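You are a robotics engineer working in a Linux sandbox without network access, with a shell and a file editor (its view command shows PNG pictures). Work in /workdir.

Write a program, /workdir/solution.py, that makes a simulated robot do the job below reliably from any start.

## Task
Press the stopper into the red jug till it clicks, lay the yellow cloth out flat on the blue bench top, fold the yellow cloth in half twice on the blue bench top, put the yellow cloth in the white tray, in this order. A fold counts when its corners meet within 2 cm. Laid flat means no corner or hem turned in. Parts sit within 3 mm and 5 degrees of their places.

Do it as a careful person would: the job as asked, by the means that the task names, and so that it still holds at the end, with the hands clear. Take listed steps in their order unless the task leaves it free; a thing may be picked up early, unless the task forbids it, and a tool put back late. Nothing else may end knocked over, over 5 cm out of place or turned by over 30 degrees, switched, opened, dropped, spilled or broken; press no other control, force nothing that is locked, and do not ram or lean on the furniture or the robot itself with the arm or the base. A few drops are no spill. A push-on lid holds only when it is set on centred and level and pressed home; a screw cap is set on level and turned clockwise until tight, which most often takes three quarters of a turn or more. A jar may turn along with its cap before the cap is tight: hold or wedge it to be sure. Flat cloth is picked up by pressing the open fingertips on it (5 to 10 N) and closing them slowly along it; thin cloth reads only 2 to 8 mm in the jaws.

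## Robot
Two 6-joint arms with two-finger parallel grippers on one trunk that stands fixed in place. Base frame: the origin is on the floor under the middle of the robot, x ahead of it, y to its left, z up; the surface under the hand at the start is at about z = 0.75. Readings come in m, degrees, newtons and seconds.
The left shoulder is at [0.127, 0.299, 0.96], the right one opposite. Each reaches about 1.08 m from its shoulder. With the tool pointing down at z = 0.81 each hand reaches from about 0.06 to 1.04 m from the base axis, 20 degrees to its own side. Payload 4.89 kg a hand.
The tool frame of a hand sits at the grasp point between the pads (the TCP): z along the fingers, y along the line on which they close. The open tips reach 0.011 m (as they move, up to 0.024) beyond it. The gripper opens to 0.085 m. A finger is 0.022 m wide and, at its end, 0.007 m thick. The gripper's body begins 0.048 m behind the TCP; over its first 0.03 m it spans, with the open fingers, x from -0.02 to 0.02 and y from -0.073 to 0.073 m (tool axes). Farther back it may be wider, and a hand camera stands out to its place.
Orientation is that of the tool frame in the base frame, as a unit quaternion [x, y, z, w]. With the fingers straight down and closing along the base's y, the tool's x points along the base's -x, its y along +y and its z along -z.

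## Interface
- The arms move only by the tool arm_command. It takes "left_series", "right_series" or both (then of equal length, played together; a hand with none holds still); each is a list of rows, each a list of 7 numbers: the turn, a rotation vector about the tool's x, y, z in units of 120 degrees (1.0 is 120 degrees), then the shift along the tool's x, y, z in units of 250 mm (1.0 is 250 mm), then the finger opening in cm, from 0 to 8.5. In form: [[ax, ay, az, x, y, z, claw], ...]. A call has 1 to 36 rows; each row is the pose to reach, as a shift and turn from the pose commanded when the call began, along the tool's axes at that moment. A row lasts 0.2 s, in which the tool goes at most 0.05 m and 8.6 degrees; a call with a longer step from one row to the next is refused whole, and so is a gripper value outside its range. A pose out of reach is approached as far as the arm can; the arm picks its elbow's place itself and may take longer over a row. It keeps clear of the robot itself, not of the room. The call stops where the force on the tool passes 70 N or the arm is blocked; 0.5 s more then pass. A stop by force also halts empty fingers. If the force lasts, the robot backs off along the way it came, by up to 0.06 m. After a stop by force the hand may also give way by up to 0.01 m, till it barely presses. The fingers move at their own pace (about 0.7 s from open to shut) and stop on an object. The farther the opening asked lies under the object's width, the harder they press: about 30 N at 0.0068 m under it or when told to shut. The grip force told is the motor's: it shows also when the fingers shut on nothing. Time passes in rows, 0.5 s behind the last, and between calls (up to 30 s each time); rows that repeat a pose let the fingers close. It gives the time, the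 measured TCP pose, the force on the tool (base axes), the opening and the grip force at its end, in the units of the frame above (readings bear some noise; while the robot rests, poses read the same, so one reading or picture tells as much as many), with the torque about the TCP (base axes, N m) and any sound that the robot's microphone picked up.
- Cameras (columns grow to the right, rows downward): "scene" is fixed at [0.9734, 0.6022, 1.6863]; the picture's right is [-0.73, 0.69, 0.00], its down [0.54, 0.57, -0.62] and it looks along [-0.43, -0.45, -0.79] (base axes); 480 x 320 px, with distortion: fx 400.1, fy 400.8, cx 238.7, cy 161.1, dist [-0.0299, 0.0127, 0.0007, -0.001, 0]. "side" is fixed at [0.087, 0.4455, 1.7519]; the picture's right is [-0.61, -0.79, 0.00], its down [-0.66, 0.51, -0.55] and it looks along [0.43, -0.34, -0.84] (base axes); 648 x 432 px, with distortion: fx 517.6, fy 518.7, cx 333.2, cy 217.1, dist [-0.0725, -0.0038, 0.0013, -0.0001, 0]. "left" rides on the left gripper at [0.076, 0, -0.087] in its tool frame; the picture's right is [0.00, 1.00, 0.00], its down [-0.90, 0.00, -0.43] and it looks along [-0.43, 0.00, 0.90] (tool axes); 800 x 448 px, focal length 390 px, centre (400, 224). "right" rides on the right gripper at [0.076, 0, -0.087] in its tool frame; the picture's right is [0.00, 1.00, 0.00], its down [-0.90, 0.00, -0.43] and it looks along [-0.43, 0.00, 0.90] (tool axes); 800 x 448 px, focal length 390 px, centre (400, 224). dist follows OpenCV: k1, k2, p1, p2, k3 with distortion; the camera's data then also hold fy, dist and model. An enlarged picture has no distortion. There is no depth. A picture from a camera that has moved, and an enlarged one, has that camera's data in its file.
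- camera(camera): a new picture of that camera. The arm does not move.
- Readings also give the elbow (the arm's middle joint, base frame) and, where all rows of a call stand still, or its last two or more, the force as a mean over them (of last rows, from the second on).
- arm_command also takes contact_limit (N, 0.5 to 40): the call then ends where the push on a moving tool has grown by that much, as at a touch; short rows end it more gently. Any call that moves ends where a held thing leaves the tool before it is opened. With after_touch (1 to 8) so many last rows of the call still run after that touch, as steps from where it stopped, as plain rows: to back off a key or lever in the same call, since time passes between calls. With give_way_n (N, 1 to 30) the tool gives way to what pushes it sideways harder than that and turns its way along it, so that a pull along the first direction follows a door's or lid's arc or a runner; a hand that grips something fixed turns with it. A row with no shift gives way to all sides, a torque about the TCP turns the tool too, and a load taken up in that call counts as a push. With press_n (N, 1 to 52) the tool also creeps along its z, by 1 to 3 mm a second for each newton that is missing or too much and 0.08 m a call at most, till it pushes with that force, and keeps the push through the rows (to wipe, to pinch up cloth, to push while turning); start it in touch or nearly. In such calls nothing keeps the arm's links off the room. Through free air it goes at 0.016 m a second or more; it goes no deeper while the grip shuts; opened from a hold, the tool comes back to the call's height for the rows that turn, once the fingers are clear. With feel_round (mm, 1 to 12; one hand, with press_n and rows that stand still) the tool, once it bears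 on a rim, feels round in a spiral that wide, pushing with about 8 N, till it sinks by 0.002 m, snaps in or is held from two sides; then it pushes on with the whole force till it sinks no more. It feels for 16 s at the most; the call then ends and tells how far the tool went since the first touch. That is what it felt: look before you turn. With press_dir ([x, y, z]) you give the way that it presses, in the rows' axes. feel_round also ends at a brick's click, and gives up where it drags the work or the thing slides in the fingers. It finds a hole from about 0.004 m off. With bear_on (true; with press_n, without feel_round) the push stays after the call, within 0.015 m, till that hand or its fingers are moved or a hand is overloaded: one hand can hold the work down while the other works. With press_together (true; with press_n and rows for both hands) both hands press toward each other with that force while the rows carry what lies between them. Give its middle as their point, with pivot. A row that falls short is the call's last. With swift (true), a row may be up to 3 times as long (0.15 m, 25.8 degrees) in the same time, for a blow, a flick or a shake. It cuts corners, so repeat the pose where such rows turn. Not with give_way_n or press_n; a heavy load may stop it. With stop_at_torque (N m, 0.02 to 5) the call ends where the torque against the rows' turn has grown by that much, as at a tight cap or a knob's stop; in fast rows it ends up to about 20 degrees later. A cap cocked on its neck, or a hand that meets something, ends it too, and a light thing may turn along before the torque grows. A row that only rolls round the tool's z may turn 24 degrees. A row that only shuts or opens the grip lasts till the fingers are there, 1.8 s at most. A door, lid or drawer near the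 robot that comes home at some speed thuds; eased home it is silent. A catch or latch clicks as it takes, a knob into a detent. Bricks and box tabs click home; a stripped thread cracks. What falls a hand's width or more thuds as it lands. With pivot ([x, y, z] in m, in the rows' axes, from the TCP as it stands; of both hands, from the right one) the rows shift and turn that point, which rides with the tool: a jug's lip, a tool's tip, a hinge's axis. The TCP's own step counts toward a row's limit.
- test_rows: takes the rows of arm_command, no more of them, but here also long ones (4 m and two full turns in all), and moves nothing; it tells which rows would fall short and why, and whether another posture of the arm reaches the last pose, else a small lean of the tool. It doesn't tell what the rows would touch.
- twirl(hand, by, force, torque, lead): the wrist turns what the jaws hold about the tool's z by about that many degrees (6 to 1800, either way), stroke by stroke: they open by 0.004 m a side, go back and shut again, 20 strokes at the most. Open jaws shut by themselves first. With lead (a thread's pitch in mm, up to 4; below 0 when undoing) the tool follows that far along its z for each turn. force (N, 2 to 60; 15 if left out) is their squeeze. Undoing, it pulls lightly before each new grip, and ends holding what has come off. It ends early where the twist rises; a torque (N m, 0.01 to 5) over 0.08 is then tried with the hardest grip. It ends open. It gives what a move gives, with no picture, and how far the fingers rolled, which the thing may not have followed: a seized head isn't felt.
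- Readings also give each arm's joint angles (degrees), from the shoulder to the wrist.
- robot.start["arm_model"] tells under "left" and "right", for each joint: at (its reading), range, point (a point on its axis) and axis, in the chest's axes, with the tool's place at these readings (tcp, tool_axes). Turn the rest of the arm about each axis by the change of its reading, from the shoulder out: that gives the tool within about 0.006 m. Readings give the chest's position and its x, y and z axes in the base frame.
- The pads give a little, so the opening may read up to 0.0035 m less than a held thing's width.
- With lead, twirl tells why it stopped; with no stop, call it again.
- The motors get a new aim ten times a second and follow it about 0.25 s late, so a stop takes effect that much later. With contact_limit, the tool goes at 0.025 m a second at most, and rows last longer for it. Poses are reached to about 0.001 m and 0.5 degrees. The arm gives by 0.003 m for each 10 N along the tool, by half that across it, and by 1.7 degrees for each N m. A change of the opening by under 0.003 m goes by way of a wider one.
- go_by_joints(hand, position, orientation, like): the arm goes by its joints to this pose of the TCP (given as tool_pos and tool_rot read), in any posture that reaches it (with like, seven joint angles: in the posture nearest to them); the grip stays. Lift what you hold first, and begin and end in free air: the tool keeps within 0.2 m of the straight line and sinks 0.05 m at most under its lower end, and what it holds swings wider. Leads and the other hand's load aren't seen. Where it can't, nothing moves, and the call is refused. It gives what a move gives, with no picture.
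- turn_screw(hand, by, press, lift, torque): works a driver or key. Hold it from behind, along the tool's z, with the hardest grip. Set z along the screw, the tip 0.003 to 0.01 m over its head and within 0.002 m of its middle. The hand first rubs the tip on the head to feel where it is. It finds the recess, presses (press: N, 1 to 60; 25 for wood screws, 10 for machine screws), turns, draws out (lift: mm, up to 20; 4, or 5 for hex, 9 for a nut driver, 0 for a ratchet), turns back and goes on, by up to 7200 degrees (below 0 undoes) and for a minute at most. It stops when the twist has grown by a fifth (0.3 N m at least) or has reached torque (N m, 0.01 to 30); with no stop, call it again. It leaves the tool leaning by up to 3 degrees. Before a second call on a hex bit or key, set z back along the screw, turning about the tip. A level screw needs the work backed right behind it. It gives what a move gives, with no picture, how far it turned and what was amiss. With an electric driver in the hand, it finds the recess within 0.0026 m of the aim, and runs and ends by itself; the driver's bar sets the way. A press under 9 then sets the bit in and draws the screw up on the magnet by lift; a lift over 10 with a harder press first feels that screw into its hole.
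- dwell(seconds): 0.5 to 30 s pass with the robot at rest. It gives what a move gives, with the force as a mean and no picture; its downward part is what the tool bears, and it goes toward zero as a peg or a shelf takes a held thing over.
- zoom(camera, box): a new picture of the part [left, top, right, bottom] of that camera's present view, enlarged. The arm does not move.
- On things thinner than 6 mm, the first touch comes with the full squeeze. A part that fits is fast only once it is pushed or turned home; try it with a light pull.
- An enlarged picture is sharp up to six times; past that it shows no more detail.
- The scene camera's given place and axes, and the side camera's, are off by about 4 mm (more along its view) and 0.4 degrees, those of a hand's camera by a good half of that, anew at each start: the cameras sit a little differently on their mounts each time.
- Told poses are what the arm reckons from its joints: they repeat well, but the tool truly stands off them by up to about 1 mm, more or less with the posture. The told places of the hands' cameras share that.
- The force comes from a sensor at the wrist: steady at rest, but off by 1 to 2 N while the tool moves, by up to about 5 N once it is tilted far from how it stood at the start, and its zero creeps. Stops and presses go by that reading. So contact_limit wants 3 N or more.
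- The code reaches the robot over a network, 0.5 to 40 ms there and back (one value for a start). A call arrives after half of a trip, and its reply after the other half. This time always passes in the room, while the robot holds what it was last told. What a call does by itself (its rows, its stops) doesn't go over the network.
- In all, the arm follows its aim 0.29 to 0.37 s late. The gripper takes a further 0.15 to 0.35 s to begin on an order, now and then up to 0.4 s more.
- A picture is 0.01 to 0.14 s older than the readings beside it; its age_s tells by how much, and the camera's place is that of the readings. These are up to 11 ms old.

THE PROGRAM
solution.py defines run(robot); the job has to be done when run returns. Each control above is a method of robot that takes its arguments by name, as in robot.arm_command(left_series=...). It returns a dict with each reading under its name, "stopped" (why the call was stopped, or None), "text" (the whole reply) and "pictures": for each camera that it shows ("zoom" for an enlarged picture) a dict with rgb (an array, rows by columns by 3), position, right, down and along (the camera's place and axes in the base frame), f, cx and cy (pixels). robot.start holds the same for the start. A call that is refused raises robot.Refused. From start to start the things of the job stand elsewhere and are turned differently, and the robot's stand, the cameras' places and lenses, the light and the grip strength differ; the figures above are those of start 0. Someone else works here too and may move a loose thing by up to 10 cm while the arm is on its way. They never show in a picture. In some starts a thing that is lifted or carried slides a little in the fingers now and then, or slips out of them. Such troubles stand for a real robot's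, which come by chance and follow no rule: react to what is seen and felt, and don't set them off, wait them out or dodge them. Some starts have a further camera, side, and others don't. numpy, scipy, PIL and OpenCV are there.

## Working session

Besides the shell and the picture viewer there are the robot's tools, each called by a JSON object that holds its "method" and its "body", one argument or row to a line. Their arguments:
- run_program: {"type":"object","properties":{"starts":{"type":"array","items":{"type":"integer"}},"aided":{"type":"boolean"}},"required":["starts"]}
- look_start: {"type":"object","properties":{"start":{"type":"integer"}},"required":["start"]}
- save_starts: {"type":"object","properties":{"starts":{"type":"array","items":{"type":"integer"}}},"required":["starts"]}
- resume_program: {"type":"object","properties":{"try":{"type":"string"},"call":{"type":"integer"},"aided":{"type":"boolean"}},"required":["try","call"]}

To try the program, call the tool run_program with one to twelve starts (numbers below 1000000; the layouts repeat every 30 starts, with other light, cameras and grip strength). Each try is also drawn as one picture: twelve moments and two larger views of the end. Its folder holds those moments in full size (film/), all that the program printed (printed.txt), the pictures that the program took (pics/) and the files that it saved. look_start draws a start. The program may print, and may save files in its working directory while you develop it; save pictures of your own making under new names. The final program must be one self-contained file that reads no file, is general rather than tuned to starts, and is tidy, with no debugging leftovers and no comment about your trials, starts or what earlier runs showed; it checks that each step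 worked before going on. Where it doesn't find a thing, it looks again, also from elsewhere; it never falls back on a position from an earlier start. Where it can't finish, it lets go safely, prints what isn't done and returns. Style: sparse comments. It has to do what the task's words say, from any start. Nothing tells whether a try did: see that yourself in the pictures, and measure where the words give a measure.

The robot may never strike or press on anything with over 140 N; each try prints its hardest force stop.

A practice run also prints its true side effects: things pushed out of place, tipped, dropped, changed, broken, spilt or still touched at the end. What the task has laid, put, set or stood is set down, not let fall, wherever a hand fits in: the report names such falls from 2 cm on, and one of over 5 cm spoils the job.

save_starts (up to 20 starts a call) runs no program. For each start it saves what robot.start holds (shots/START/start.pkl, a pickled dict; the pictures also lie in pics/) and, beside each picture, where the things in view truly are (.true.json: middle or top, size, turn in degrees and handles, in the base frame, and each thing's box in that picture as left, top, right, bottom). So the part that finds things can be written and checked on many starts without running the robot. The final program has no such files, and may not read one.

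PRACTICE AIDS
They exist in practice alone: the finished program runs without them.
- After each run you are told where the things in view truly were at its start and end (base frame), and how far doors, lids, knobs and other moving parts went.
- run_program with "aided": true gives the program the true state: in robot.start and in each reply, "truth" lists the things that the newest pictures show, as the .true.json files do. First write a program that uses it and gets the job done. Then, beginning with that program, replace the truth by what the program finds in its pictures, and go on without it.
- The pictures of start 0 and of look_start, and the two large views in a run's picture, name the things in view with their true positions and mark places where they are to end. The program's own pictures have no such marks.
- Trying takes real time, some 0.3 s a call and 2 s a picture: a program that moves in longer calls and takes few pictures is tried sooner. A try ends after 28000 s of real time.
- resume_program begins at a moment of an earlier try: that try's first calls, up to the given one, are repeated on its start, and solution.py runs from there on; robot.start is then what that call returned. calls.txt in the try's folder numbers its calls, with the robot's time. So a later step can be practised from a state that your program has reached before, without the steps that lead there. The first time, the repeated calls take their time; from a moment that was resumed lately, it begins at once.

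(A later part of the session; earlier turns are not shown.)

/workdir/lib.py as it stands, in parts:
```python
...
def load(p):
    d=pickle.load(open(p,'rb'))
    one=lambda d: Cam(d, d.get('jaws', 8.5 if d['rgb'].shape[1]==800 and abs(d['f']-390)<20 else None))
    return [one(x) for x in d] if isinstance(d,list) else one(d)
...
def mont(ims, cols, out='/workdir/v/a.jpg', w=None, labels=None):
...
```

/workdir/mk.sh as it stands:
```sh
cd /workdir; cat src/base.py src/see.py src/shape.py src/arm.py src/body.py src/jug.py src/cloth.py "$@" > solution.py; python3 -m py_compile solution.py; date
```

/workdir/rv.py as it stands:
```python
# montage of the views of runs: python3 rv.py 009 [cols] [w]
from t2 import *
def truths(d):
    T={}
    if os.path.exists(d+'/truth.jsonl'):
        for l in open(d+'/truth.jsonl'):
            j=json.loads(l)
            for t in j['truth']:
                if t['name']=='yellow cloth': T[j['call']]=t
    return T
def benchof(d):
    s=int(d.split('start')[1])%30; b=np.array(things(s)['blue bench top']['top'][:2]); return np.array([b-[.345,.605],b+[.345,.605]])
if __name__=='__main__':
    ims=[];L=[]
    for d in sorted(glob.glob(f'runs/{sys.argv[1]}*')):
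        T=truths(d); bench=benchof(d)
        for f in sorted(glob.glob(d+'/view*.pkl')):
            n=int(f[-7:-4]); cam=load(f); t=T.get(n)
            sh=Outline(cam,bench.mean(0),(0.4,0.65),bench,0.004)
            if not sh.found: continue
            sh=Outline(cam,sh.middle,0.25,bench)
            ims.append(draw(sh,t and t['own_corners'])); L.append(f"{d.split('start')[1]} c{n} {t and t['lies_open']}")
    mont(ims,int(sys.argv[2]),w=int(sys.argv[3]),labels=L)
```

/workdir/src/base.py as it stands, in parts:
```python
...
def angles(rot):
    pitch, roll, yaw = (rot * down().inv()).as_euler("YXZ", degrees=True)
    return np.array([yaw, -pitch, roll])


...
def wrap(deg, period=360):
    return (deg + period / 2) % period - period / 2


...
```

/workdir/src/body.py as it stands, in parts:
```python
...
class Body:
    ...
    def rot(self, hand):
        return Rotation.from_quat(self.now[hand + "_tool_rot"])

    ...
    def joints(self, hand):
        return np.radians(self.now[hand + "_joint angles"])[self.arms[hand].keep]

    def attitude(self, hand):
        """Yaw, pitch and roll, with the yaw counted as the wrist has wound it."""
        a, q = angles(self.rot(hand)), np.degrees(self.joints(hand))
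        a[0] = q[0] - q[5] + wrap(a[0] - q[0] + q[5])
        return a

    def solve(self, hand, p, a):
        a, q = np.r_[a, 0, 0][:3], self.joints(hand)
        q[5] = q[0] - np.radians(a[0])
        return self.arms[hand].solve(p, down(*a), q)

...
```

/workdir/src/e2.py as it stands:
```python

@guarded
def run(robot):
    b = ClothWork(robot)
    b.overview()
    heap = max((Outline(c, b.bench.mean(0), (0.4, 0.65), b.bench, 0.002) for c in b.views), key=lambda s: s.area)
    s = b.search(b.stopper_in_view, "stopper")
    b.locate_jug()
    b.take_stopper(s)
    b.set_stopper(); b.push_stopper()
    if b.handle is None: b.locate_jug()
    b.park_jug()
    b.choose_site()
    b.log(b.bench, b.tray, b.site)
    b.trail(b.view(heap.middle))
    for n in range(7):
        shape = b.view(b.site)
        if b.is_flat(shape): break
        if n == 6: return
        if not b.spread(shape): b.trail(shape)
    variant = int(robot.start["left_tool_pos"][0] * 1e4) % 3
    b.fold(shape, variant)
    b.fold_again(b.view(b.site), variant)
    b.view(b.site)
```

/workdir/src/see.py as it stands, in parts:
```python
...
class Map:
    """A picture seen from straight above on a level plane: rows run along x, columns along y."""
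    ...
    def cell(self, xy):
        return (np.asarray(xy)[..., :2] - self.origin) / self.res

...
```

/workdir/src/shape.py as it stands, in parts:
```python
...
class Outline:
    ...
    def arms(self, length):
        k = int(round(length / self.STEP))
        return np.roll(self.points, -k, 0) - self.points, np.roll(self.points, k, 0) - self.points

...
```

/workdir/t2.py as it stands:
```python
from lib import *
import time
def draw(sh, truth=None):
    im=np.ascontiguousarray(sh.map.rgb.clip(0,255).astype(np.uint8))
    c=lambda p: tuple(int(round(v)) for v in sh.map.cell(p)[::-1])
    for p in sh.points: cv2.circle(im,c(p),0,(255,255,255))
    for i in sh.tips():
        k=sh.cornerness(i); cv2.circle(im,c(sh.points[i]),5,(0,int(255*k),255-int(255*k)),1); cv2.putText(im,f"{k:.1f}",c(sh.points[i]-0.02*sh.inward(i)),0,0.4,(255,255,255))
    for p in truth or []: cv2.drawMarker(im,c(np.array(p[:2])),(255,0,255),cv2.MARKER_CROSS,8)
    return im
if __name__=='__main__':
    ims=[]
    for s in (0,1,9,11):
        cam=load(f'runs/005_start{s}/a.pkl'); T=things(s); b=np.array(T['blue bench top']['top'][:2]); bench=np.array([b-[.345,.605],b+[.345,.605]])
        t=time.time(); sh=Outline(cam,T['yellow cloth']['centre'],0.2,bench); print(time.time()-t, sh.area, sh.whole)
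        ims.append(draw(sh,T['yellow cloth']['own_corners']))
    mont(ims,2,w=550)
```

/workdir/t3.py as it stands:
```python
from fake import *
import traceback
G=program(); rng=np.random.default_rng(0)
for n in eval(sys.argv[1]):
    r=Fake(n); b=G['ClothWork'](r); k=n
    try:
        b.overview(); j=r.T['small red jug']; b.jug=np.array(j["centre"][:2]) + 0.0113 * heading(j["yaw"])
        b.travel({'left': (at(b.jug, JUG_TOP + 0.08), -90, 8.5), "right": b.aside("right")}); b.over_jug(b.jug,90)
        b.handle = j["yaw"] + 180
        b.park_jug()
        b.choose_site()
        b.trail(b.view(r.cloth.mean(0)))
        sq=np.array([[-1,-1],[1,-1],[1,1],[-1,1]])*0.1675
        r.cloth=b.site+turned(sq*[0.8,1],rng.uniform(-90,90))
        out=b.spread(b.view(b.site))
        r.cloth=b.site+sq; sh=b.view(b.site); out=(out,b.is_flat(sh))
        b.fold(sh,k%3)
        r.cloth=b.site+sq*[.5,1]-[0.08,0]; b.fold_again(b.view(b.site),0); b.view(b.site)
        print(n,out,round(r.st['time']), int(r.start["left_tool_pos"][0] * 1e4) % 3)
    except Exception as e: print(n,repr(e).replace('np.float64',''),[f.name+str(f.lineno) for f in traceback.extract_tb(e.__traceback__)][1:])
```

{"method": "run_program", "body": {
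  "starts": [0,1,2,4,7,11,12,22],
  "aided": true
}}

```text
start 0: the program ran to its end; ended at 38 s after 32 calls; force stops 0; side effects: none; picture: runs/011_start0/film.png
truly, at the start (base frame, m): small red jug middle [0.506, 0.297, 0.842], turned -24.0 degrees; small black stopper middle [0.536, 0.52, 0.77], turned 71.0 degrees; yellow cloth middle [0.77, 0.302, 0.77], its own corners [[0.662, 0.349, 0.751], [0.74, 0.239, 0.751], [0.785, 0.164, 0.751], [0.836, 0.409, 0.753]], 33% lying open; blue bench top top [0.725, 0.03, 0.75], turned -90.0 degrees; tray top [0.595, -0.29, 0.754], turned -90.0 degrees; white tray middle [0.595, -0.29, 0.766], turned -90.0 degrees
truly, at the end (base frame, m): small red jug middle [0.506, 0.297, 0.842], turned -24.0 degrees; small black stopper middle [0.536, 0.52, 0.77], turned 71.0 degrees; yellow cloth middle [0.77, 0.302, 0.77], its own corners [[0.662, 0.349, 0.751], [0.74, 0.239, 0.751], [0.785, 0.164, 0.751], [0.836, 0.409, 0.753]], 33% lying open; blue bench top top [0.725, 0.03, 0.75], turned -90.0 degrees; tray top [0.595, -0.29, 0.754], turned -90.0 degrees; white tray middle [0.595, -0.29, 0.766], turned -90.0 degrees
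EXC

start 1: the program ran to its end; ended at 30 s after 20 calls; force stops 0; side effects: none; picture: runs/011_start1/film.png
truly, at the start (base frame, m): small red jug middle [0.47, 0.28, 0.842], turned -116.0 degrees; small black stopper middle [0.397, 0.397, 0.77], turned -97.0 degrees; yellow cloth middle [0.699, 0.327, 0.771], its own corners [[0.634, 0.38, 0.762], [0.683, 0.253, 0.751], [0.653, 0.251, 0.784], [0.736, 0.457, 0.751]], 25% lying open; blue bench top top [0.675, 0.03, 0.75], turned -90.0 degrees; tray top [0.545, -0.29, 0.754], turned -90.0 degrees; white tray middle [0.545, -0.29, 0.766], turned -90.0 degrees
truly, at the end (base frame, m): small red jug middle [0.47, 0.28, 0.842], turned -116.0 degrees; small black stopper middle [0.397, 0.397, 0.77], turned -97.0 degrees; yellow cloth middle [0.699, 0.327, 0.771], its own corners [[0.634, 0.38, 0.762], [0.683, 0.253, 0.751], [0.653, 0.251, 0.784], [0.736, 0.457, 0.751]], 25% lying open; blue bench top top [0.675, 0.03, 0.75], turned -90.0 degrees; tray top [0.545, -0.29, 0.754], turned -90.0 degrees; white tray middle [0.545, -0.29, 0.766], turned -90.0 degrees
EXC

start 2: the program ran to its end; ended at 64 s after 36 calls; force stops 0; side effects: pc cloth is still touched; picture: runs/011_start2/film.png
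truly, at the start (base frame, m): small red jug middle [0.481, 0.068, 0.842], turned 80.0 degrees; small black stopper middle [0.53, 0.332, 0.77], turned -147.0 degrees; yellow cloth middle [0.635, 0.167, 0.77], its own corners [[0.55, 0.217, 0.751], [0.624, 0.102, 0.751], [0.615, 0.094, 0.767], [0.659, 0.27, 0.751]], 25% lying open; blue bench top top [0.675, -0.07, 0.75], turned -90.0 degrees; tray top [0.545, -0.39, 0.754], turned -90.0 degrees; white tray middle [0.545, -0.39, 0.766], turned -90.0 degrees
truly, at the end (base frame, m): small red jug middle [0.392, 0.458, 0.842], turned 80.0 degrees; small black stopper middle [0.394, 0.47, 0.931], turned -147.0 degrees; yellow cloth middle [0.627, 0.173, 0.769], its own corners [[0.544, 0.239, 0.777], [0.613, 0.101, 0.751], [0.622, 0.095, 0.761], [0.656, 0.271, 0.751]], 28% lying open; blue bench top top [0.675, -0.07, 0.75], turned -90.0 degrees; tray top [0.545, -0.39, 0.754], turned -90.0 degrees; white tray middle [0.545, -0.39, 0.766], turned -90.0 degrees
EXC

start 4: the program ran to its end; ended at 8 s after 5 calls; force stops 0; side effects: none; picture: runs/011_start4/film.png
truly, at the start (base frame, m): small red jug middle [0.713, 0.318, 0.842], turned 161.0 degrees; small black stopper middle [0.584, 0.43, 0.77], turned -160.0 degrees; yellow cloth middle [0.86, 0.235, 0.771], its own corners [[0.754, 0.224, 0.771], [0.849, 0.138, 0.753], [0.847, 0.182, 0.776], [0.891, 0.34, 0.751]], 27% lying open; blue bench top top [0.825, -0.07, 0.75], turned -90.0 degrees; tray top [0.695, -0.39, 0.754], turned -90.0 degrees
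truly, at the end (base frame, m): small red jug middle [0.713, 0.318, 0.842], turned 161.0 degrees; small black stopper middle [0.584, 0.43, 0.77], turned -160.0 degrees; yellow cloth middle [0.86, 0.235, 0.771], its own corners [[0.754, 0.224, 0.771], [0.849, 0.138, 0.753], [0.847, 0.182, 0.776], [0.891, 0.34, 0.751]], 27% lying open; blue bench top top [0.825, -0.07, 0.75], turned -90.0 degrees; tray top [0.695, -0.39, 0.754], turned -90.0 degrees; white tray middle [0.695, -0.39, 0.766], turned -90.0 degrees
EXC

start 7: the program ran to its end; ended at 10 s after 11 calls; force stops 0; side effects: none; picture: runs/011_start7/film.png
truly, at the start (base frame, m): small red jug middle [0.455, 0.174, 0.842], turned -161.0 degrees; small black stopper middle [0.735, 0.471, 0.77], turned 144.0 degrees; yellow cloth middle [0.66, 0.233, 0.772], its own corners [[0.592, 0.285, 0.781], [0.602, 0.154, 0.771], [0.602, 0.213, 0.812], [0.71, 0.305, 0.753]], 26% lying open; blue bench top top [0.725, -0.02, 0.75], turned -90.0 degrees; tray top [0.595, -0.34, 0.754], turned -90.0 degrees; white tray middle [0.595, -0.34, 0.766], turned -90.0 degrees
truly, at the end (base frame, m): small red jug middle [0.455, 0.174, 0.842], turned -161.0 degrees; small black stopper middle [0.735, 0.471, 0.77], turned 144.0 degrees; yellow cloth middle [0.66, 0.233, 0.772], its own corners [[0.592, 0.285, 0.781], [0.602, 0.154, 0.771], [0.602, 0.213, 0.812], [0.71, 0.305, 0.753]], 26% lying open; blue bench top top [0.725, -0.02, 0.75], turned -90.0 degrees; tray top [0.595, -0.34, 0.754], turned -90.0 degrees; white tray middle [0.595, -0.34, 0.766], turned -90.0 degrees
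EXC

start 11: the program ran to its end; ended at 28 s after 20 calls; force stops 0; side effects: none; picture: runs/011_start11/film.png
truly, at the start (base frame, m): small red jug middle [0.513, 0.199, 0.842], turned -65.0 degrees; small black stopper middle [0.487, 0.367, 0.77], turned -93.0 degrees; yellow cloth middle [0.747, 0.283, 0.772], its own corners [[0.653, 0.308, 0.771], [0.724, 0.211, 0.751], [0.699, 0.215, 0.778], [0.764, 0.384, 0.751]], 24% lying open; blue bench top top [0.725, -0.02, 0.75], turned -90.0 degrees; tray top [0.595, -0.34, 0.754], turned -90.0 degrees; white tray middle [0.595, -0.34, 0.766], turned -90.0 degrees
truly, at the end (base frame, m): small red jug middle [0.513, 0.199, 0.842], turned -65.0 degrees; small black stopper middle [0.487, 0.367, 0.77], turned -93.0 degrees; yellow cloth middle [0.747, 0.283, 0.772], its own corners [[0.653, 0.308, 0.771], [0.724, 0.211, 0.751], [0.699, 0.215, 0.778], [0.764, 0.384, 0.751]], 24% lying open; blue bench top top [0.725, -0.02, 0.75], turned -90.0 degrees; tray top [0.595, -0.34, 0.754], turned -90.0 degrees; white tray middle [0.595, -0.34, 0.766], turned -90.0 degrees
EXC

start 12: the program ran to its end; ended at 29 s after 20 calls; force stops 0; side effects: none; picture: runs/011_start12/film.png
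truly, at the start (base frame, m): small red jug middle [0.536, 0.266, 0.842], turned -52.0 degrees; small black stopper middle [0.489, 0.426, 0.77], turned -88.0 degrees; yellow cloth middle [0.785, 0.272, 0.769], its own corners [[0.696, 0.289, 0.77], [0.762, 0.18, 0.774], [0.798, 0.15, 0.751], [0.817, 0.38, 0.751]], 31% lying open; blue bench top top [0.775, 0.03, 0.75], turned -90.0 degrees; tray top [0.645, -0.29, 0.754], turned -90.0 degrees; white tray middle [0.645, -0.29, 0.766], turned -90.0 degrees
truly, at the end (base frame, m): small red jug middle [0.536, 0.266, 0.842], turned -52.0 degrees; small black stopper middle [0.489, 0.426, 0.77], turned -88.0 degrees; yellow cloth middle [0.785, 0.272, 0.769], its own corners [[0.696, 0.289, 0.77], [0.762, 0.18, 0.774], [0.798, 0.15, 0.751], [0.817, 0.38, 0.751]], 31% lying open; blue bench top top [0.775, 0.03, 0.75], turned -90.0 degrees; tray top [0.645, -0.29, 0.754], turned -90.0 degrees; white tray middle [0.645, -0.29, 0.766], turned -90.0 degrees
EXC

start 22: the program ran to its end; ended at 2 s after 3 calls; force stops 0; side effects: none; picture: runs/011_start22/film.png
truly, at the start (base frame, m): small red jug middle [0.431, 0.36, 0.842], turned 59.0 degrees; small black stopper middle [0.537, 0.191, 0.77], turned -97.0 degrees; yellow cloth middle [0.748, 0.214, 0.767], its own corners [[0.657, 0.236, 0.771], [0.72, 0.13, 0.751], [0.815, 0.075, 0.751], [0.759, 0.301, 0.751]], 36% lying open; blue bench top top [0.725, -0.02, 0.75], turned -90.0 degrees; tray top [0.595, -0.34, 0.754], turned -90.0 degrees; white tray middle [0.595, -0.34, 0.766], turned -90.0 degrees
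truly, at the end (base frame, m): small red jug middle [0.431, 0.36, 0.842], turned 59.0 degrees; small black stopper middle [0.537, 0.191, 0.77], turned -97.0 degrees; yellow cloth middle [0.748, 0.214, 0.767], its own corners [[0.657, 0.236, 0.771], [0.72, 0.13, 0.751], [0.815, 0.075, 0.751], [0.759, 0.301, 0.751]], 36% lying open; blue bench top top [0.725, -0.02, 0.75], turned -90.0 degrees; tray top [0.595, -0.34, 0.754], turned -90.0 degrees
EXC
```

```bash
cd /workdir && python3 - <<'EOF'
s=open('src/body.py').read()
s=s.replace('''        a, q = angles(self.rot(hand)), np.degrees(self.joints(hand))
        a[0] = q[0] - q[5] + wrap(a[0] - q[0] + q[5])
''','''        a, q = angles(self.rot(hand)), np.degrees(self.joints(hand))
        wound = (q[0] - q[5]) * self.arms[hand].axis[0, 2]
        a[0] = wound + wrap(a[0] - wound)
''').replace("q[5] = q[0] - np.radians(a[0])","q[5] = q[0] - np.radians(a[0]) * self.arms[hand].axis[0, 2]")
open('src/body.py','w').write(s)
EOF
export OMP_NUM_THREADS=1; python3 t3.py 7,9,0,1 > a.txt & python3 t3.py 2,4,11,22 > b.txt; wait; cat a.txt b.txt; tail -n2 runs/011_start{0,2,4,22}/log.txt | cut -c1-300; sh mk.sh src/dbg.py src/e2.py
```

```text
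7 (True, np.True_) 106 2
9 (True, np.True_) 111 1
0 (True, np.True_) 108 1
1 (True, np.True_) 105 0
2 (True, np.True_) 102 2
4 (True, np.True_) 105 0
11 (True, np.True_) 107 0
22 (True, np.True_) 103 1
==> runs/011_start0/log.txt <==
    raise Failed("the jug's mouth was not found")
<run_path>.Failed: the jug's mouth was not found

==> runs/011_start2/log.txt <==
    raise Unsafe("no clear way for the arm", self.why)
<run_path>.Unsafe: ('no clear way for the arm', ('reach', 'left', array([0.3209, 0.333 , 1.1235]), array([194.3515,   0.1398,   0.1056])))

==> runs/011_start4/log.txt <==
    raise Unsafe("no clear way for the arm", self.why)
<run_path>.Unsafe: ('no clear way for the arm', ('reach', 'left', array([0.6946, 0.3205, 1.0456]), array([183.5999,  -0.1264,  -0.0421])))

==> runs/011_start22/log.txt <==
    raise Unsafe("no clear way for the arm", self.why)
<run_path>.Unsafe: ('no clear way for the arm', ('reach', 'left', array([0.0825, 0.417 , 1.06  ]), array([ -0.1343, -22.0134,  -0.0906])))
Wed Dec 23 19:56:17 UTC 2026
```

{"method": "run_program", "body": {
  "starts": [0,1,2,4,7,11,12,22],
  "aided": true
}}

```text
start 0: the program ran to its end; ended at 280 s after 156 calls; force stops 0; side effects: none; picture: runs/012_start0/film.png
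truly, at the start (base frame, m): small red jug middle [0.506, 0.297, 0.842], turned -24.0 degrees; small black stopper middle [0.536, 0.52, 0.77], turned 71.0 degrees; yellow cloth middle [0.77, 0.302, 0.77], its own corners [[0.662, 0.349, 0.751], [0.74, 0.239, 0.751], [0.785, 0.164, 0.751], [0.836, 0.409, 0.753]], 33% lying open; blue bench top top [0.725, 0.03, 0.75], turned -90.0 degrees; tray top [0.595, -0.29, 0.754], turned -90.0 degrees; white tray middle [0.595, -0.29, 0.766], turned -90.0 degrees
truly, at the end (base frame, m): small red jug middle [0.384, 0.575, 0.842], turned -26.0 degrees; small black stopper middle [0.395, 0.57, 0.931], turned 71.0 degrees; yellow cloth middle [0.682, 0.063, 0.753], its own corners [[0.554, 0.228, 0.751], [0.777, 0.23, 0.752], [0.755, -0.1, 0.752], [0.552, -0.064, 0.755]], 78% lying open; blue bench top top [0.725, 0.03, 0.75], turned -90.0 degrees; tray top [0.595, -0.29, 0.754], turned -90.0 degrees; white tray middle [0.595, -0.29, 0.766], turned -90.0 degrees

start 1: the program ran to its end; ended at 65 s after 43 calls; force stops 0; side effects: none; picture: runs/012_start1/film.png
truly, at the start (base frame, m): small red jug middle [0.47, 0.28, 0.842], turned -116.0 degrees; small black stopper middle [0.397, 0.397, 0.77], turned -97.0 degrees; yellow cloth middle [0.699, 0.327, 0.771], its own corners [[0.634, 0.38, 0.762], [0.683, 0.253, 0.751], [0.653, 0.251, 0.784], [0.736, 0.457, 0.751]], 25% lying open; blue bench top top [0.675, 0.03, 0.75], turned -90.0 degrees; tray top [0.545, -0.29, 0.754], turned -90.0 degrees; white tray middle [0.545, -0.29, 0.766], turned -90.0 degrees
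truly, at the end (base frame, m): small red jug middle [0.47, 0.281, 0.842], turned -116.0 degrees; small black stopper middle [0.465, 0.27, 0.931], turned -96.0 degrees; yellow cloth middle [0.699, 0.327, 0.771], its own corners [[0.634, 0.38, 0.762], [0.683, 0.253, 0.751], [0.653, 0.251, 0.784], [0.736, 0.457, 0.751]], 25% lying open; blue bench top top [0.675, 0.03, 0.75], turned -90.0 degrees; tray top [0.545, -0.29, 0.754], turned -90.0 degrees; white tray middle [0.545, -0.29, 0.766], turned -90.0 degrees
EXC

start 2: the program ran to its end; ended at 283 s after 144 calls; force stops 0; side effects: none; picture: runs/012_start2/film.png
truly, at the start (base frame, m): small red jug middle [0.481, 0.068, 0.842], turned 80.0 degrees; small black stopper middle [0.53, 0.332, 0.77], turned -147.0 degrees; yellow cloth middle [0.635, 0.167, 0.77], its own corners [[0.55, 0.217, 0.751], [0.624, 0.102, 0.751], [0.615, 0.094, 0.767], [0.659, 0.27, 0.751]], 25% lying open; blue bench top top [0.675, -0.07, 0.75], turned -90.0 degrees; tray top [0.545, -0.39, 0.754], turned -90.0 degrees; white tray middle [0.545, -0.39, 0.766], turned -90.0 degrees
truly, at the end (base frame, m): small red jug middle [0.393, 0.457, 0.842], turned 80.0 degrees; small black stopper middle [0.395, 0.469, 0.931], turned -148.0 degrees; yellow cloth middle [0.721, -0.014, 0.755], its own corners [[0.685, 0.095, 0.758], [0.777, -0.155, 0.752], [0.55, -0.122, 0.759], [0.689, 0.134, 0.759]], 62% lying open; blue bench top top [0.675, -0.07, 0.75], turned -90.0 degrees; tray top [0.545, -0.39, 0.754], turned -90.0 degrees; white tray middle [0.545, -0.39, 0.766], turned -90.0 degrees

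start 4: the program ran to its end; ended at 303 s after 140 calls; force stops 0; side effects: pc tray was pushed out of place; picture: runs/012_start4/film.png
truly, at the start (base frame, m): small red jug middle [0.713, 0.318, 0.842], turned 161.0 degrees; small black stopper middle [0.584, 0.43, 0.77], turned -160.0 degrees; yellow cloth middle [0.86, 0.235, 0.771], its own corners [[0.754, 0.224, 0.771], [0.849, 0.138, 0.753], [0.847, 0.182, 0.776], [0.891, 0.34, 0.751]], 27% lying open; blue bench top top [0.825, -0.07, 0.75], turned -90.0 degrees; tray top [0.695, -0.39, 0.754], turned -90.0 degrees
truly, at the end (base frame, m): small red jug middle [0.55, 0.466, 0.842], turned 161.0 degrees; small black stopper middle [0.539, 0.47, 0.931], turned -158.0 degrees; yellow cloth middle [0.859, -0.082, 0.764], its own corners [[0.898, 0.136, 0.754], [0.736, -0.114, 0.755], [0.815, -0.223, 0.762], [0.732, -0.034, 0.773]], 42% lying open; blue bench top top [0.825, -0.07, 0.75], turned -90.0 degrees; tray top [0.838, -0.144, 0.754], turned -179.0 degrees

start 7: the program ran to its end; ended at 282 s after 151 calls; force stops 0; side effects: none; picture: runs/012_start7/film.png
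truly, at the start (base frame, m): small red jug middle [0.455, 0.174, 0.842], turned -161.0 degrees; small black stopper middle [0.735, 0.471, 0.77], turned 144.0 degrees; yellow cloth middle [0.66, 0.233, 0.772], its own corners [[0.592, 0.285, 0.781], [0.602, 0.154, 0.771], [0.602, 0.213, 0.812], [0.71, 0.305, 0.753]], 26% lying open; blue bench top top [0.725, -0.02, 0.75], turned -90.0 degrees; tray top [0.595, -0.34, 0.754], turned -90.0 degrees; white tray middle [0.595, -0.34, 0.766], turned -90.0 degrees
truly, at the end (base frame, m): small red jug middle [0.452, 0.52, 0.842], turned -161.0 degrees; small black stopper middle [0.441, 0.516, 0.931], turned 146.0 degrees; yellow cloth middle [0.7, -0.005, 0.754], its own corners [[0.801, 0.164, 0.767], [0.566, 0.122, 0.751], [0.543, -0.169, 0.758], [0.802, -0.164, 0.772]], 82% lying open; blue bench top top [0.725, -0.02, 0.75], turned -90.0 degrees; tray top [0.595, -0.34, 0.754], turned -90.0 degrees; white tray middle [0.595, -0.34, 0.766], turned -90.0 degrees

start 11: the program ran to its end; ended at 284 s after 142 calls; force stops 0; side effects: pc tray was pushed out of place; picture: runs/012_start11/film.png
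truly, at the start (base frame, m): small red jug middle [0.513, 0.199, 0.842], turned -65.0 degrees; small black stopper middle [0.487, 0.367, 0.77], turned -93.0 degrees; yellow cloth middle [0.747, 0.283, 0.772], its own corners [[0.653, 0.308, 0.771], [0.724, 0.211, 0.751], [0.699, 0.215, 0.778], [0.764, 0.384, 0.751]], 24% lying open; blue bench top top [0.725, -0.02, 0.75], turned -90.0 degrees; tray top [0.595, -0.34, 0.754], turned -90.0 degrees; white tray middle [0.595, -0.34, 0.766], turned -90.0 degrees
truly, at the end (base frame, m): small red jug middle [0.435, 0.526, 0.842], turned -64.0 degrees; small black stopper middle [0.44, 0.516, 0.931], turned -92.0 degrees; yellow cloth middle [0.682, -0.016, 0.753], its own corners [[0.522, 0.142, 0.751], [0.773, 0.142, 0.752], [0.76, -0.111, 0.783], [0.537, -0.118, 0.751]], 72% lying open; blue bench top top [0.725, -0.02, 0.75], turned -90.0 degrees; tray top [0.66, -0.321, 0.754], turned -57.0 degrees; white tray middle [0.66, -0.321, 0.766], turned -57.0 degrees

start 12: the program ran to its end; ended at 293 s after 146 calls; force stops 0; side effects: none; picture: runs/012_start12/film.png
truly, at the start (base frame, m): small red jug middle [0.536, 0.266, 0.842], turned -52.0 degrees; small black stopper middle [0.489, 0.426, 0.77], turned -88.0 degrees; yellow cloth middle [0.785, 0.272, 0.769], its own corners [[0.696, 0.289, 0.77], [0.762, 0.18, 0.774], [0.798, 0.15, 0.751], [0.817, 0.38, 0.751]], 31% lying open; blue bench top top [0.775, 0.03, 0.75], turned -90.0 degrees; tray top [0.645, -0.29, 0.754], turned -90.0 degrees; white tray middle [0.645, -0.29, 0.766], turned -90.0 degrees
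truly, at the end (base frame, m): small red jug middle [0.484, 0.577, 0.842], turned -52.0 degrees; small black stopper middle [0.491, 0.567, 0.931], turned -84.0 degrees; yellow cloth middle [0.715, 0.057, 0.752], its own corners [[0.823, 0.22, 0.752], [0.827, -0.089, 0.783], [0.556, -0.102, 0.767], [0.575, 0.211, 0.75]], 87% lying open; blue bench top top [0.775, 0.03, 0.75], turned -90.0 degrees; tray top [0.645, -0.29, 0.754], turned -90.0 degrees; white tray middle [0.645, -0.29, 0.766], turned -90.0 degrees

start 22: the program ran to its end; ended at 273 s after 143 calls; force stops 0; side effects: none; picture: runs/012_start22/film.png
truly, at the start (base frame, m): small red jug middle [0.431, 0.36, 0.842], turned 59.0 degrees; small black stopper middle [0.537, 0.191, 0.77], turned -97.0 degrees; yellow cloth middle [0.748, 0.214, 0.767], its own corners [[0.657, 0.236, 0.771], [0.72, 0.13, 0.751], [0.815, 0.075, 0.751], [0.759, 0.301, 0.751]], 36% lying open; blue bench top top [0.725, -0.02, 0.75], turned -90.0 degrees; tray top [0.595, -0.34, 0.754], turned -90.0 degrees; white tray middle [0.595, -0.34, 0.766], turned -90.0 degrees
truly, at the end (base frame, m): small red jug middle [0.434, 0.511, 0.842], turned 59.0 degrees; small black stopper middle [0.44, 0.521, 0.931], turned -100.0 degrees; yellow cloth middle [0.713, -0.018, 0.755], its own corners [[0.73, 0.121, 0.752], [0.608, 0.125, 0.754], [0.658, -0.115, 0.752], [0.848, -0.12, 0.751]], 56% lying open; blue bench top top [0.725, -0.02, 0.75], turned -90.0 degrees; tray top [0.595, -0.34, 0.754], turned -90.0 degrees; white tray middle [0.595, -0.34, 0.766], turned -90.0 degrees
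```

```bash
cd /workdir; python3 rv.py 012 9 220; for s in 0 7 12; do grep "spread\|taut\|lifted" runs/012_start$s/log.txt | cut -c1-150; echo; done; tail -n 12 runs/012_start1/log.txt | cut -c1-200
```

```text
[71.6 69s c49] lifted [(0.0016, 29.5)] None
[86.7 107s c56] spread 2.78 [0.509  0.3195] [0.752  0.1654] 0.97 0.99 [5.0, 5.0]
[97.5 127s c62] lifted [(0.002, 29.5), (0.002, 29.8)] None
[103.3 145s c66] taut True 0.2936014475441155 [ 0.1 -2.1 -0.2] [ 0.2  2.9 -0.2]
[115.8 171s c72] spread 1.32 [0.4928 0.2065] [ 0.4986 -0.1195] 0.86 0.25 [4.0, 5.0]
[132.0 202s c78] lifted [(0.002, 10.6), (0.0016, 29.8)] None
[136.2 216s c82] taut True 0.3106014327075778 [-1.  -1.5 -0.4] [-0.4  1.9  0.1]
[148.4 242s c88] spread 2.14 [0.8121 0.225 ] [ 0.7971 -0.1064] 0.86 0.68 [4.0, 4.0]
[164.3 282s c95] lifted [(0.0024, 30.0), (0.0024, 12.5)] None
[169.5 300s c99] taut True 0.32500030769216204 [-0.3 -1.6 -0.2] [-0.3  2.9  0.3]
[180.8 328s c105] spread 1.33 [0.8356 0.2305] [ 0.8271 -0.1047] 0.91 0.22 [4.0, 5.0]
[196.1 378s c111] lifted [(0.0024, 29.9), (0.0016, 30.3)] None
[201.3 398s c115] taut True 0.31920203633435673 [-0.9  0.1 -0.7] [-0.1  0.4  0.2]
[213.8 433s c121] spread 0.9 [0.566  0.2631] [ 0.5519 -0.0763] 0.85 0.02 [4.0, 5.0]
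[230.8 469s c127] lifted [(0.0024, 11.2), (0.002, 29.2)] None
[235.0 485s c131] taut True 0.30540261950415554 [ 0.  -2.  -0.8] [-0.3  2.5 -0.1]
[247.9 511s c139] spread 1.92 [0.5418 0.1573] [ 0.6088 -0.1616] 0.73 0.69 [4.0, 4.0]
[264.2 542s c146] lifted [(0.0024, 10.0), (0.002, 30.1)] None
[268.6 555s c150] taut True 0.3160017246788378 [-1.  -1.8  0. ] [-0.6  1.8  0.5]

[67.5 71s c41] lifted [(0.002, 44.7)] None
[80.8 104s c47] spread 0.77 [0.5618 0.1482] [ 0.6571 -0.158 ] 0.7 0.04 [5.0, 5.0]
[97.5 143s c53] lifted [(0.0014, 44.6), (0.0027, 44.7)] None
[102.7 162s c57] taut True 0.3375005925920724 [-0.2 -1.7  0.4] [-0.8  2.4 -0.6]
[116.3 195s c65] spread 0.99 [ 0.5692 -0.065 ] [ 0.8862 -0.0927] 0.99 0.0 [4.0, 5.0]
[134.0 232s c72] lifted [(0.002, 44.5), (0.002, 45.3)] None
[140.2 252s c76] taut True 0.31350057416215366 [ 0.1 -0.7 -0.2] [-0.9  1.9 -1. ]
[153.3 282s c84] spread 1.92 [0.564  0.0378] [ 0.6867 -0.2014] 0.68 0.88 [5.0, 5.0]
[165.4 306s c90] lifted [(0.002, 45.0), (0.002, 45.0)] None
[170.1 322s c94] taut True 0.25090862878745324 [ 0.2 -0.8  0.1] [ 0.1  2.  -0.9]
[184.8 355s c100] spread 2.02 [0.5348 0.1612] [ 0.5737 -0.1625] 0.96 0.54 [4.0, 4.0]
[201.3 392s c107] lifted [(0.0024, 12.4), (0.002, 45.1)] None
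[205.9 408s c111] taut True 0.3091017146506955 [-0.3 -1.4 -0.1] [-0.3  2.  -0.4]
[219.1 435s c119] spread 1.83 [0.8094 0.1575] [ 0.8045 -0.1726] 0.56 0.81 [4.0, 4.0]
[233.6 467s c125] lifted [(0.0024, 15.6), (0.0024, 16.7)] None
[238.9 482s c129] taut True 0.3145065182154418 [ 0.  -1.7 -0.3] [-0.9  2.6 -1.3]
[250.4 507s c135] spread 1.77 [0.8223 0.1607] [ 0.8215 -0.1677] 0.5 0.84 [4.0, 4.0]
[265.4 537s c141] lifted [(0.0024, 44.7), (0.0027, 10.5)] None
[270.5 553s c145] taut True 0.3135003189791041 [ 0.1 -1.7 -0.4] [-0.2  1.6 -1.6]

[66.2 67s c36] lifted [(0.0016, 28.3)] None
[79.9 103s c42] spread 0.54 [0.7045 0.2236] [ 0.6663 -0.0998] 0.0 0.54 [5.0, 5.0]
[94.5 139s c48] lifted [(0.0016, 29.0), (0.0016, 28.7)] None
[100.5 157s c52] taut True 0.39360825702721225 [ 0.1 -2.1  0.1] [-0.4  2.6 -0.5]
[113.3 184s c60] spread 2.21 [0.758  0.2959] [0.6191 0.021 ] 0.8 0.8 [4.0, 4.0]
[129.6 222s c67] lifted [(0.0019, 29.2), (0.0024, 10.1)] None
[135.7 240s c71] taut True 0.3180001257861387 [-0.3 -2.5 -0.5] [-0.3  2.9 -0.8]
[149.7 270s c77] spread 1.61 [0.8436 0.227 ] [0.572  0.2021] 0.89 0.49 [4.0, 4.0]
[167.5 307s c84] lifted [(0.0024, 12.1), (0.0019, 28.8)] None
[174.4 327s c88] taut True 0.30030281383963087 [ 0.  -0.8  0.4] [-0.3  1.5  0.1]
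[189.2 363s c94] spread 0.78 [0.6277 0.162 ] [ 0.5792 -0.1309] 0.0 0.87 [5.0, 4.0]
[206.3 403s c100] lifted [(0.0024, 28.5), (0.0019, 12.2)] None
[211.3 424s c104] taut True 0.25190383085614243 [ 0.1 -3.3  0.3] [-0.4  3.5 -0.9]
[222.8 450s c110] spread 1.81 [0.5721 0.004 ] [ 0.852  -0.0669] 0.53 0.92 [4.0, 4.0]
[240.4 488s c117] lifted [(0.0019, 28.4), (0.0019, 29.1)] None
[247.0 507s c121] taut True 0.32260950079004186 [ 0.1 -2.5  0.2] [-0.5  2.2 -0.2]
[258.4 534s c127] spread 1.04 [0.5772 0.2371] [ 0.5797 -0.0878] 0.91 0.06 [4.0, 5.0]
[275.9 563s c134] lifted [(0.0019, 28.5), (0.0016, 28.6)] None
[280.1 578s c138] taut True 0.3059013893397675 [-0.1 -1.5  0.3] [-0.2  1.2 -0.6]

      c42 t64.5 {} l:15 p[0.4741 0.2491 1.0294] a[-90.   0.   0.] f[0.4 0.3 0.2] g0.0853 0.1 r:15 p[ 0.4584 -0.4245  1.0603] a[-0. -0.  0.] f[0.3 0.4 0. ] g0.0853 0.0 
      c43 camera {'camera': 'left'}
Traceback (most recent call last):
  File "solution.py", line 936, in run
    try: f(robot)
         ~^^^^^^^
  File "solution.py", line 960, in run
    if b.handle is None: b.locate_jug()
                         ~~~~~~~~~~~~^^
  File "solution.py", line 647, in locate_jug
    raise Failed("the jug's mouth was not found")
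<run_path>.Failed: the jug's mouth was not found
```

View /workdir/v/a.jpg

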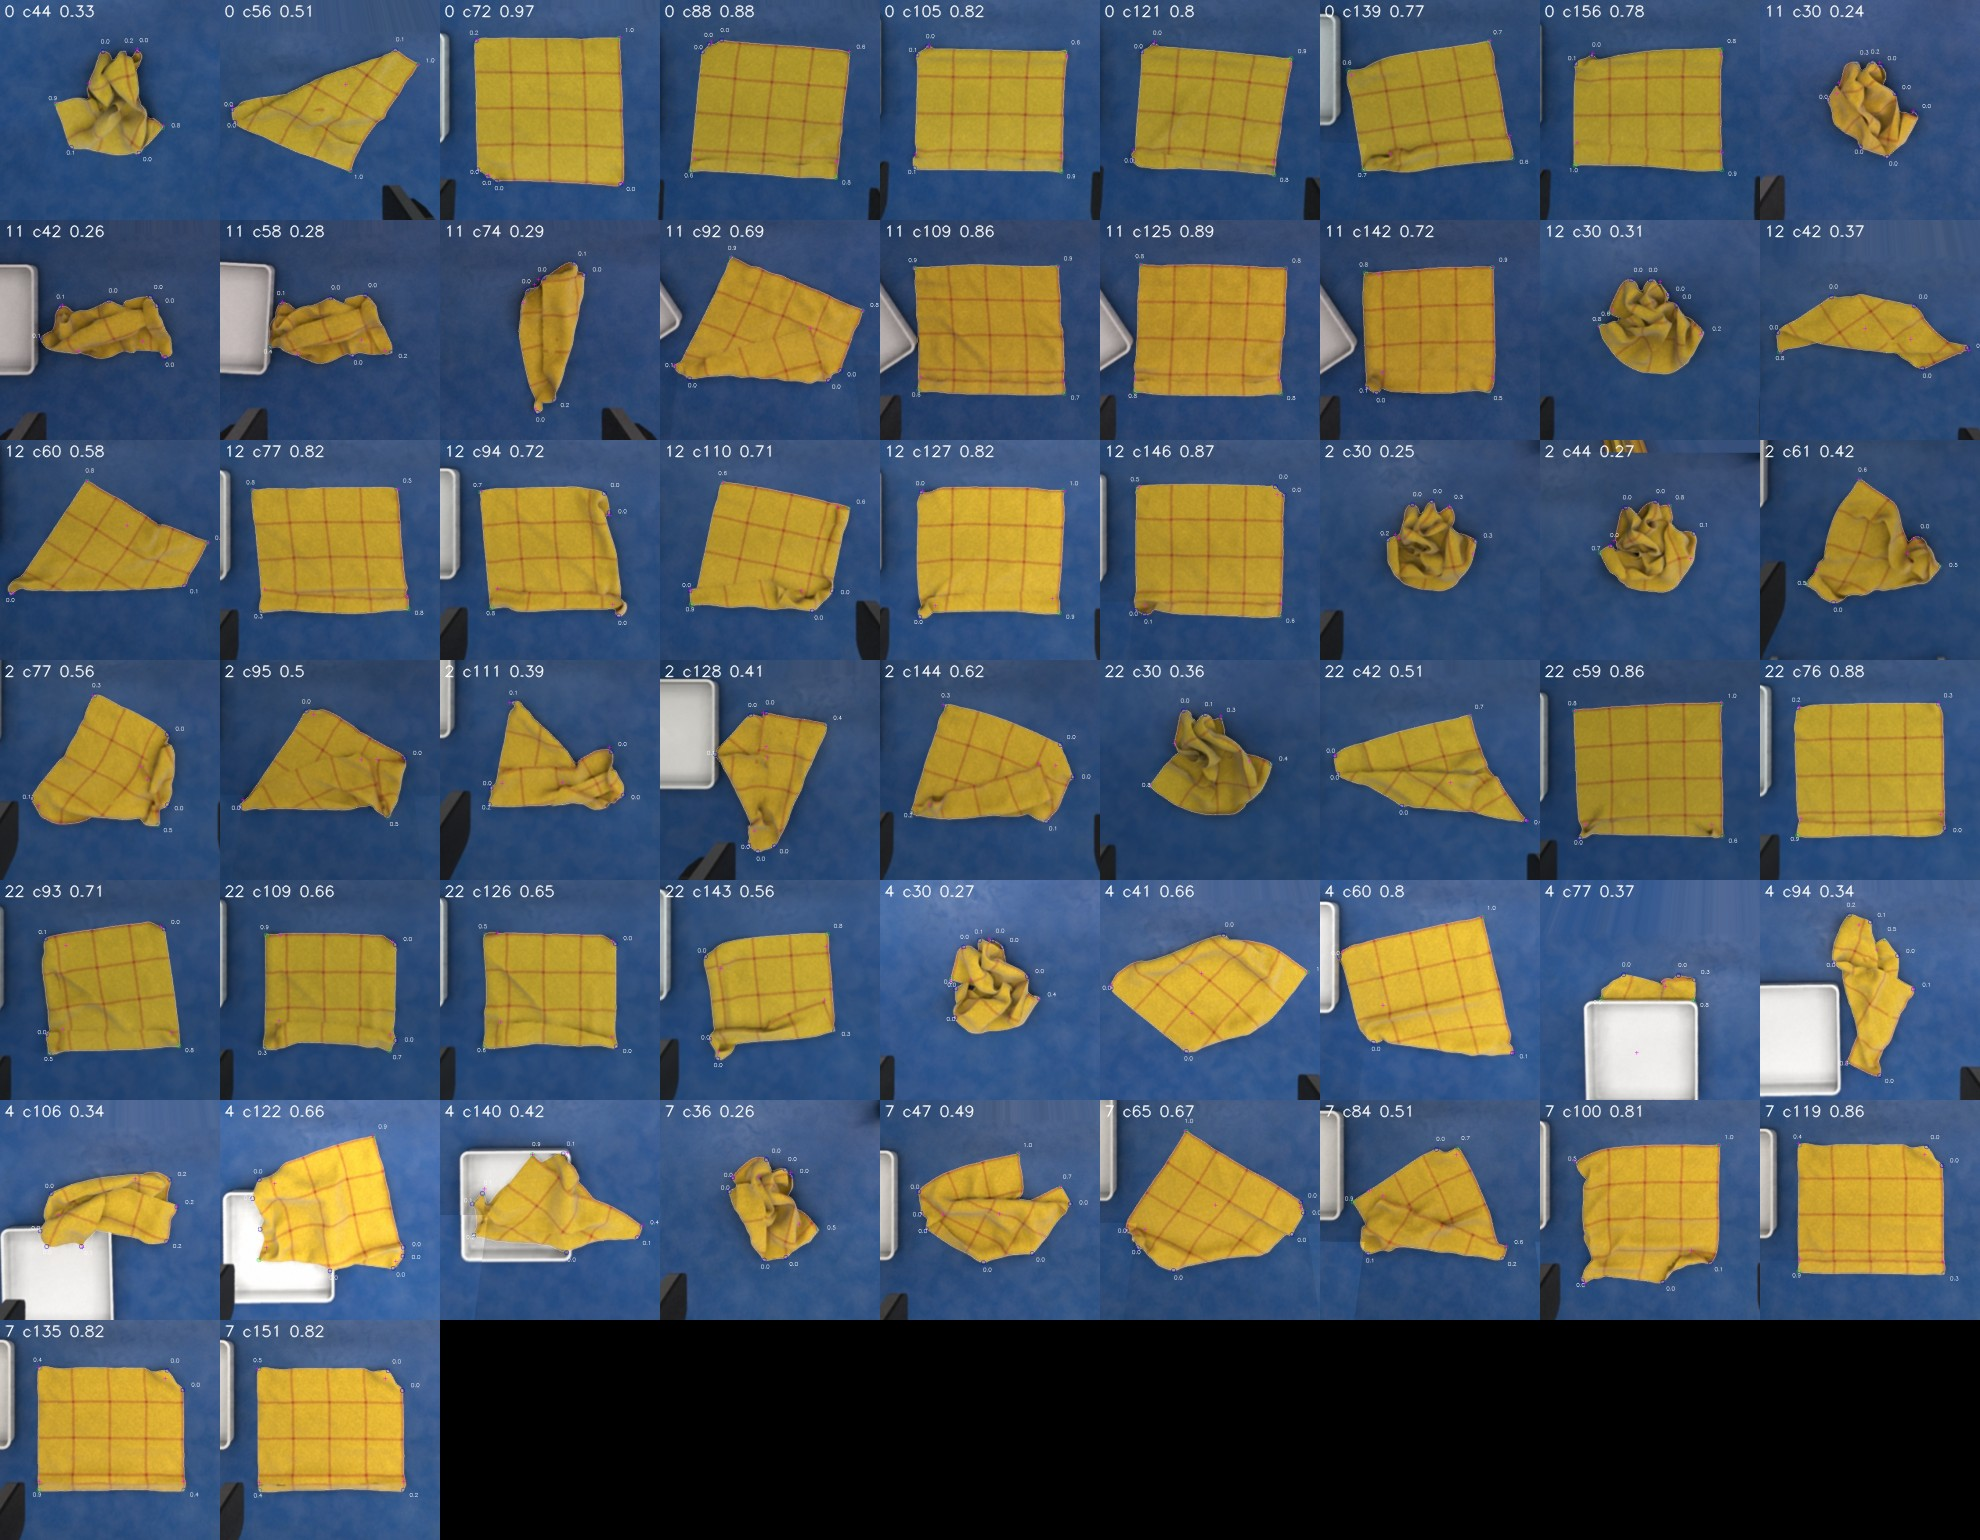

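```bash
cd /workdir && cat > t4.py <<'EOF'
from rv import *
def crop(run,n,xy=None,half=0.06,res=0.0004,k=None):
    d='runs/'+run; T=truths(d); cam=load(f'{d}/view{n:03d}.pkl'); t=T[n]
    if k is not None: xy=t['own_corners'][k]
    m=Map(cam,xy,half,res,0.752); im=np.ascontiguousarray(m.rgb.clip(0,255).astype(np.uint8))
    for p in t['own_corners']:
        c=tuple(int(v) for v in m.cell(np.array(p))[::-1]); cv2.drawMarker(im,c,(255,0,255),cv2.MARKER_CROSS,10); cv2.putText(im,f"{(p[2]-.75)*1000:.0f}",(c[0]+5,c[1]),0,0.45,(255,255,255))
    return im
if __name__=='__main__':
    ims=[];L=[]
    for run,n in eval(sys.argv[1]):
        for k in range(4): ims.append(crop(run,n,k=k,half=0.05,res=0.0004)); L.append(f'{run[9:]} c{n} k{k}')
    mont(ims,8,w=230,labels=L)
EOF
python3 t4.py "[('012_start0',n) for n in (72,88,105,156)]+[('012_start7',n) for n in (119,151)]+[('012_start22',n) for n in (59,76)]+[('012_start11',n) for n in (109,125)]"
```

```text
(no output)
```

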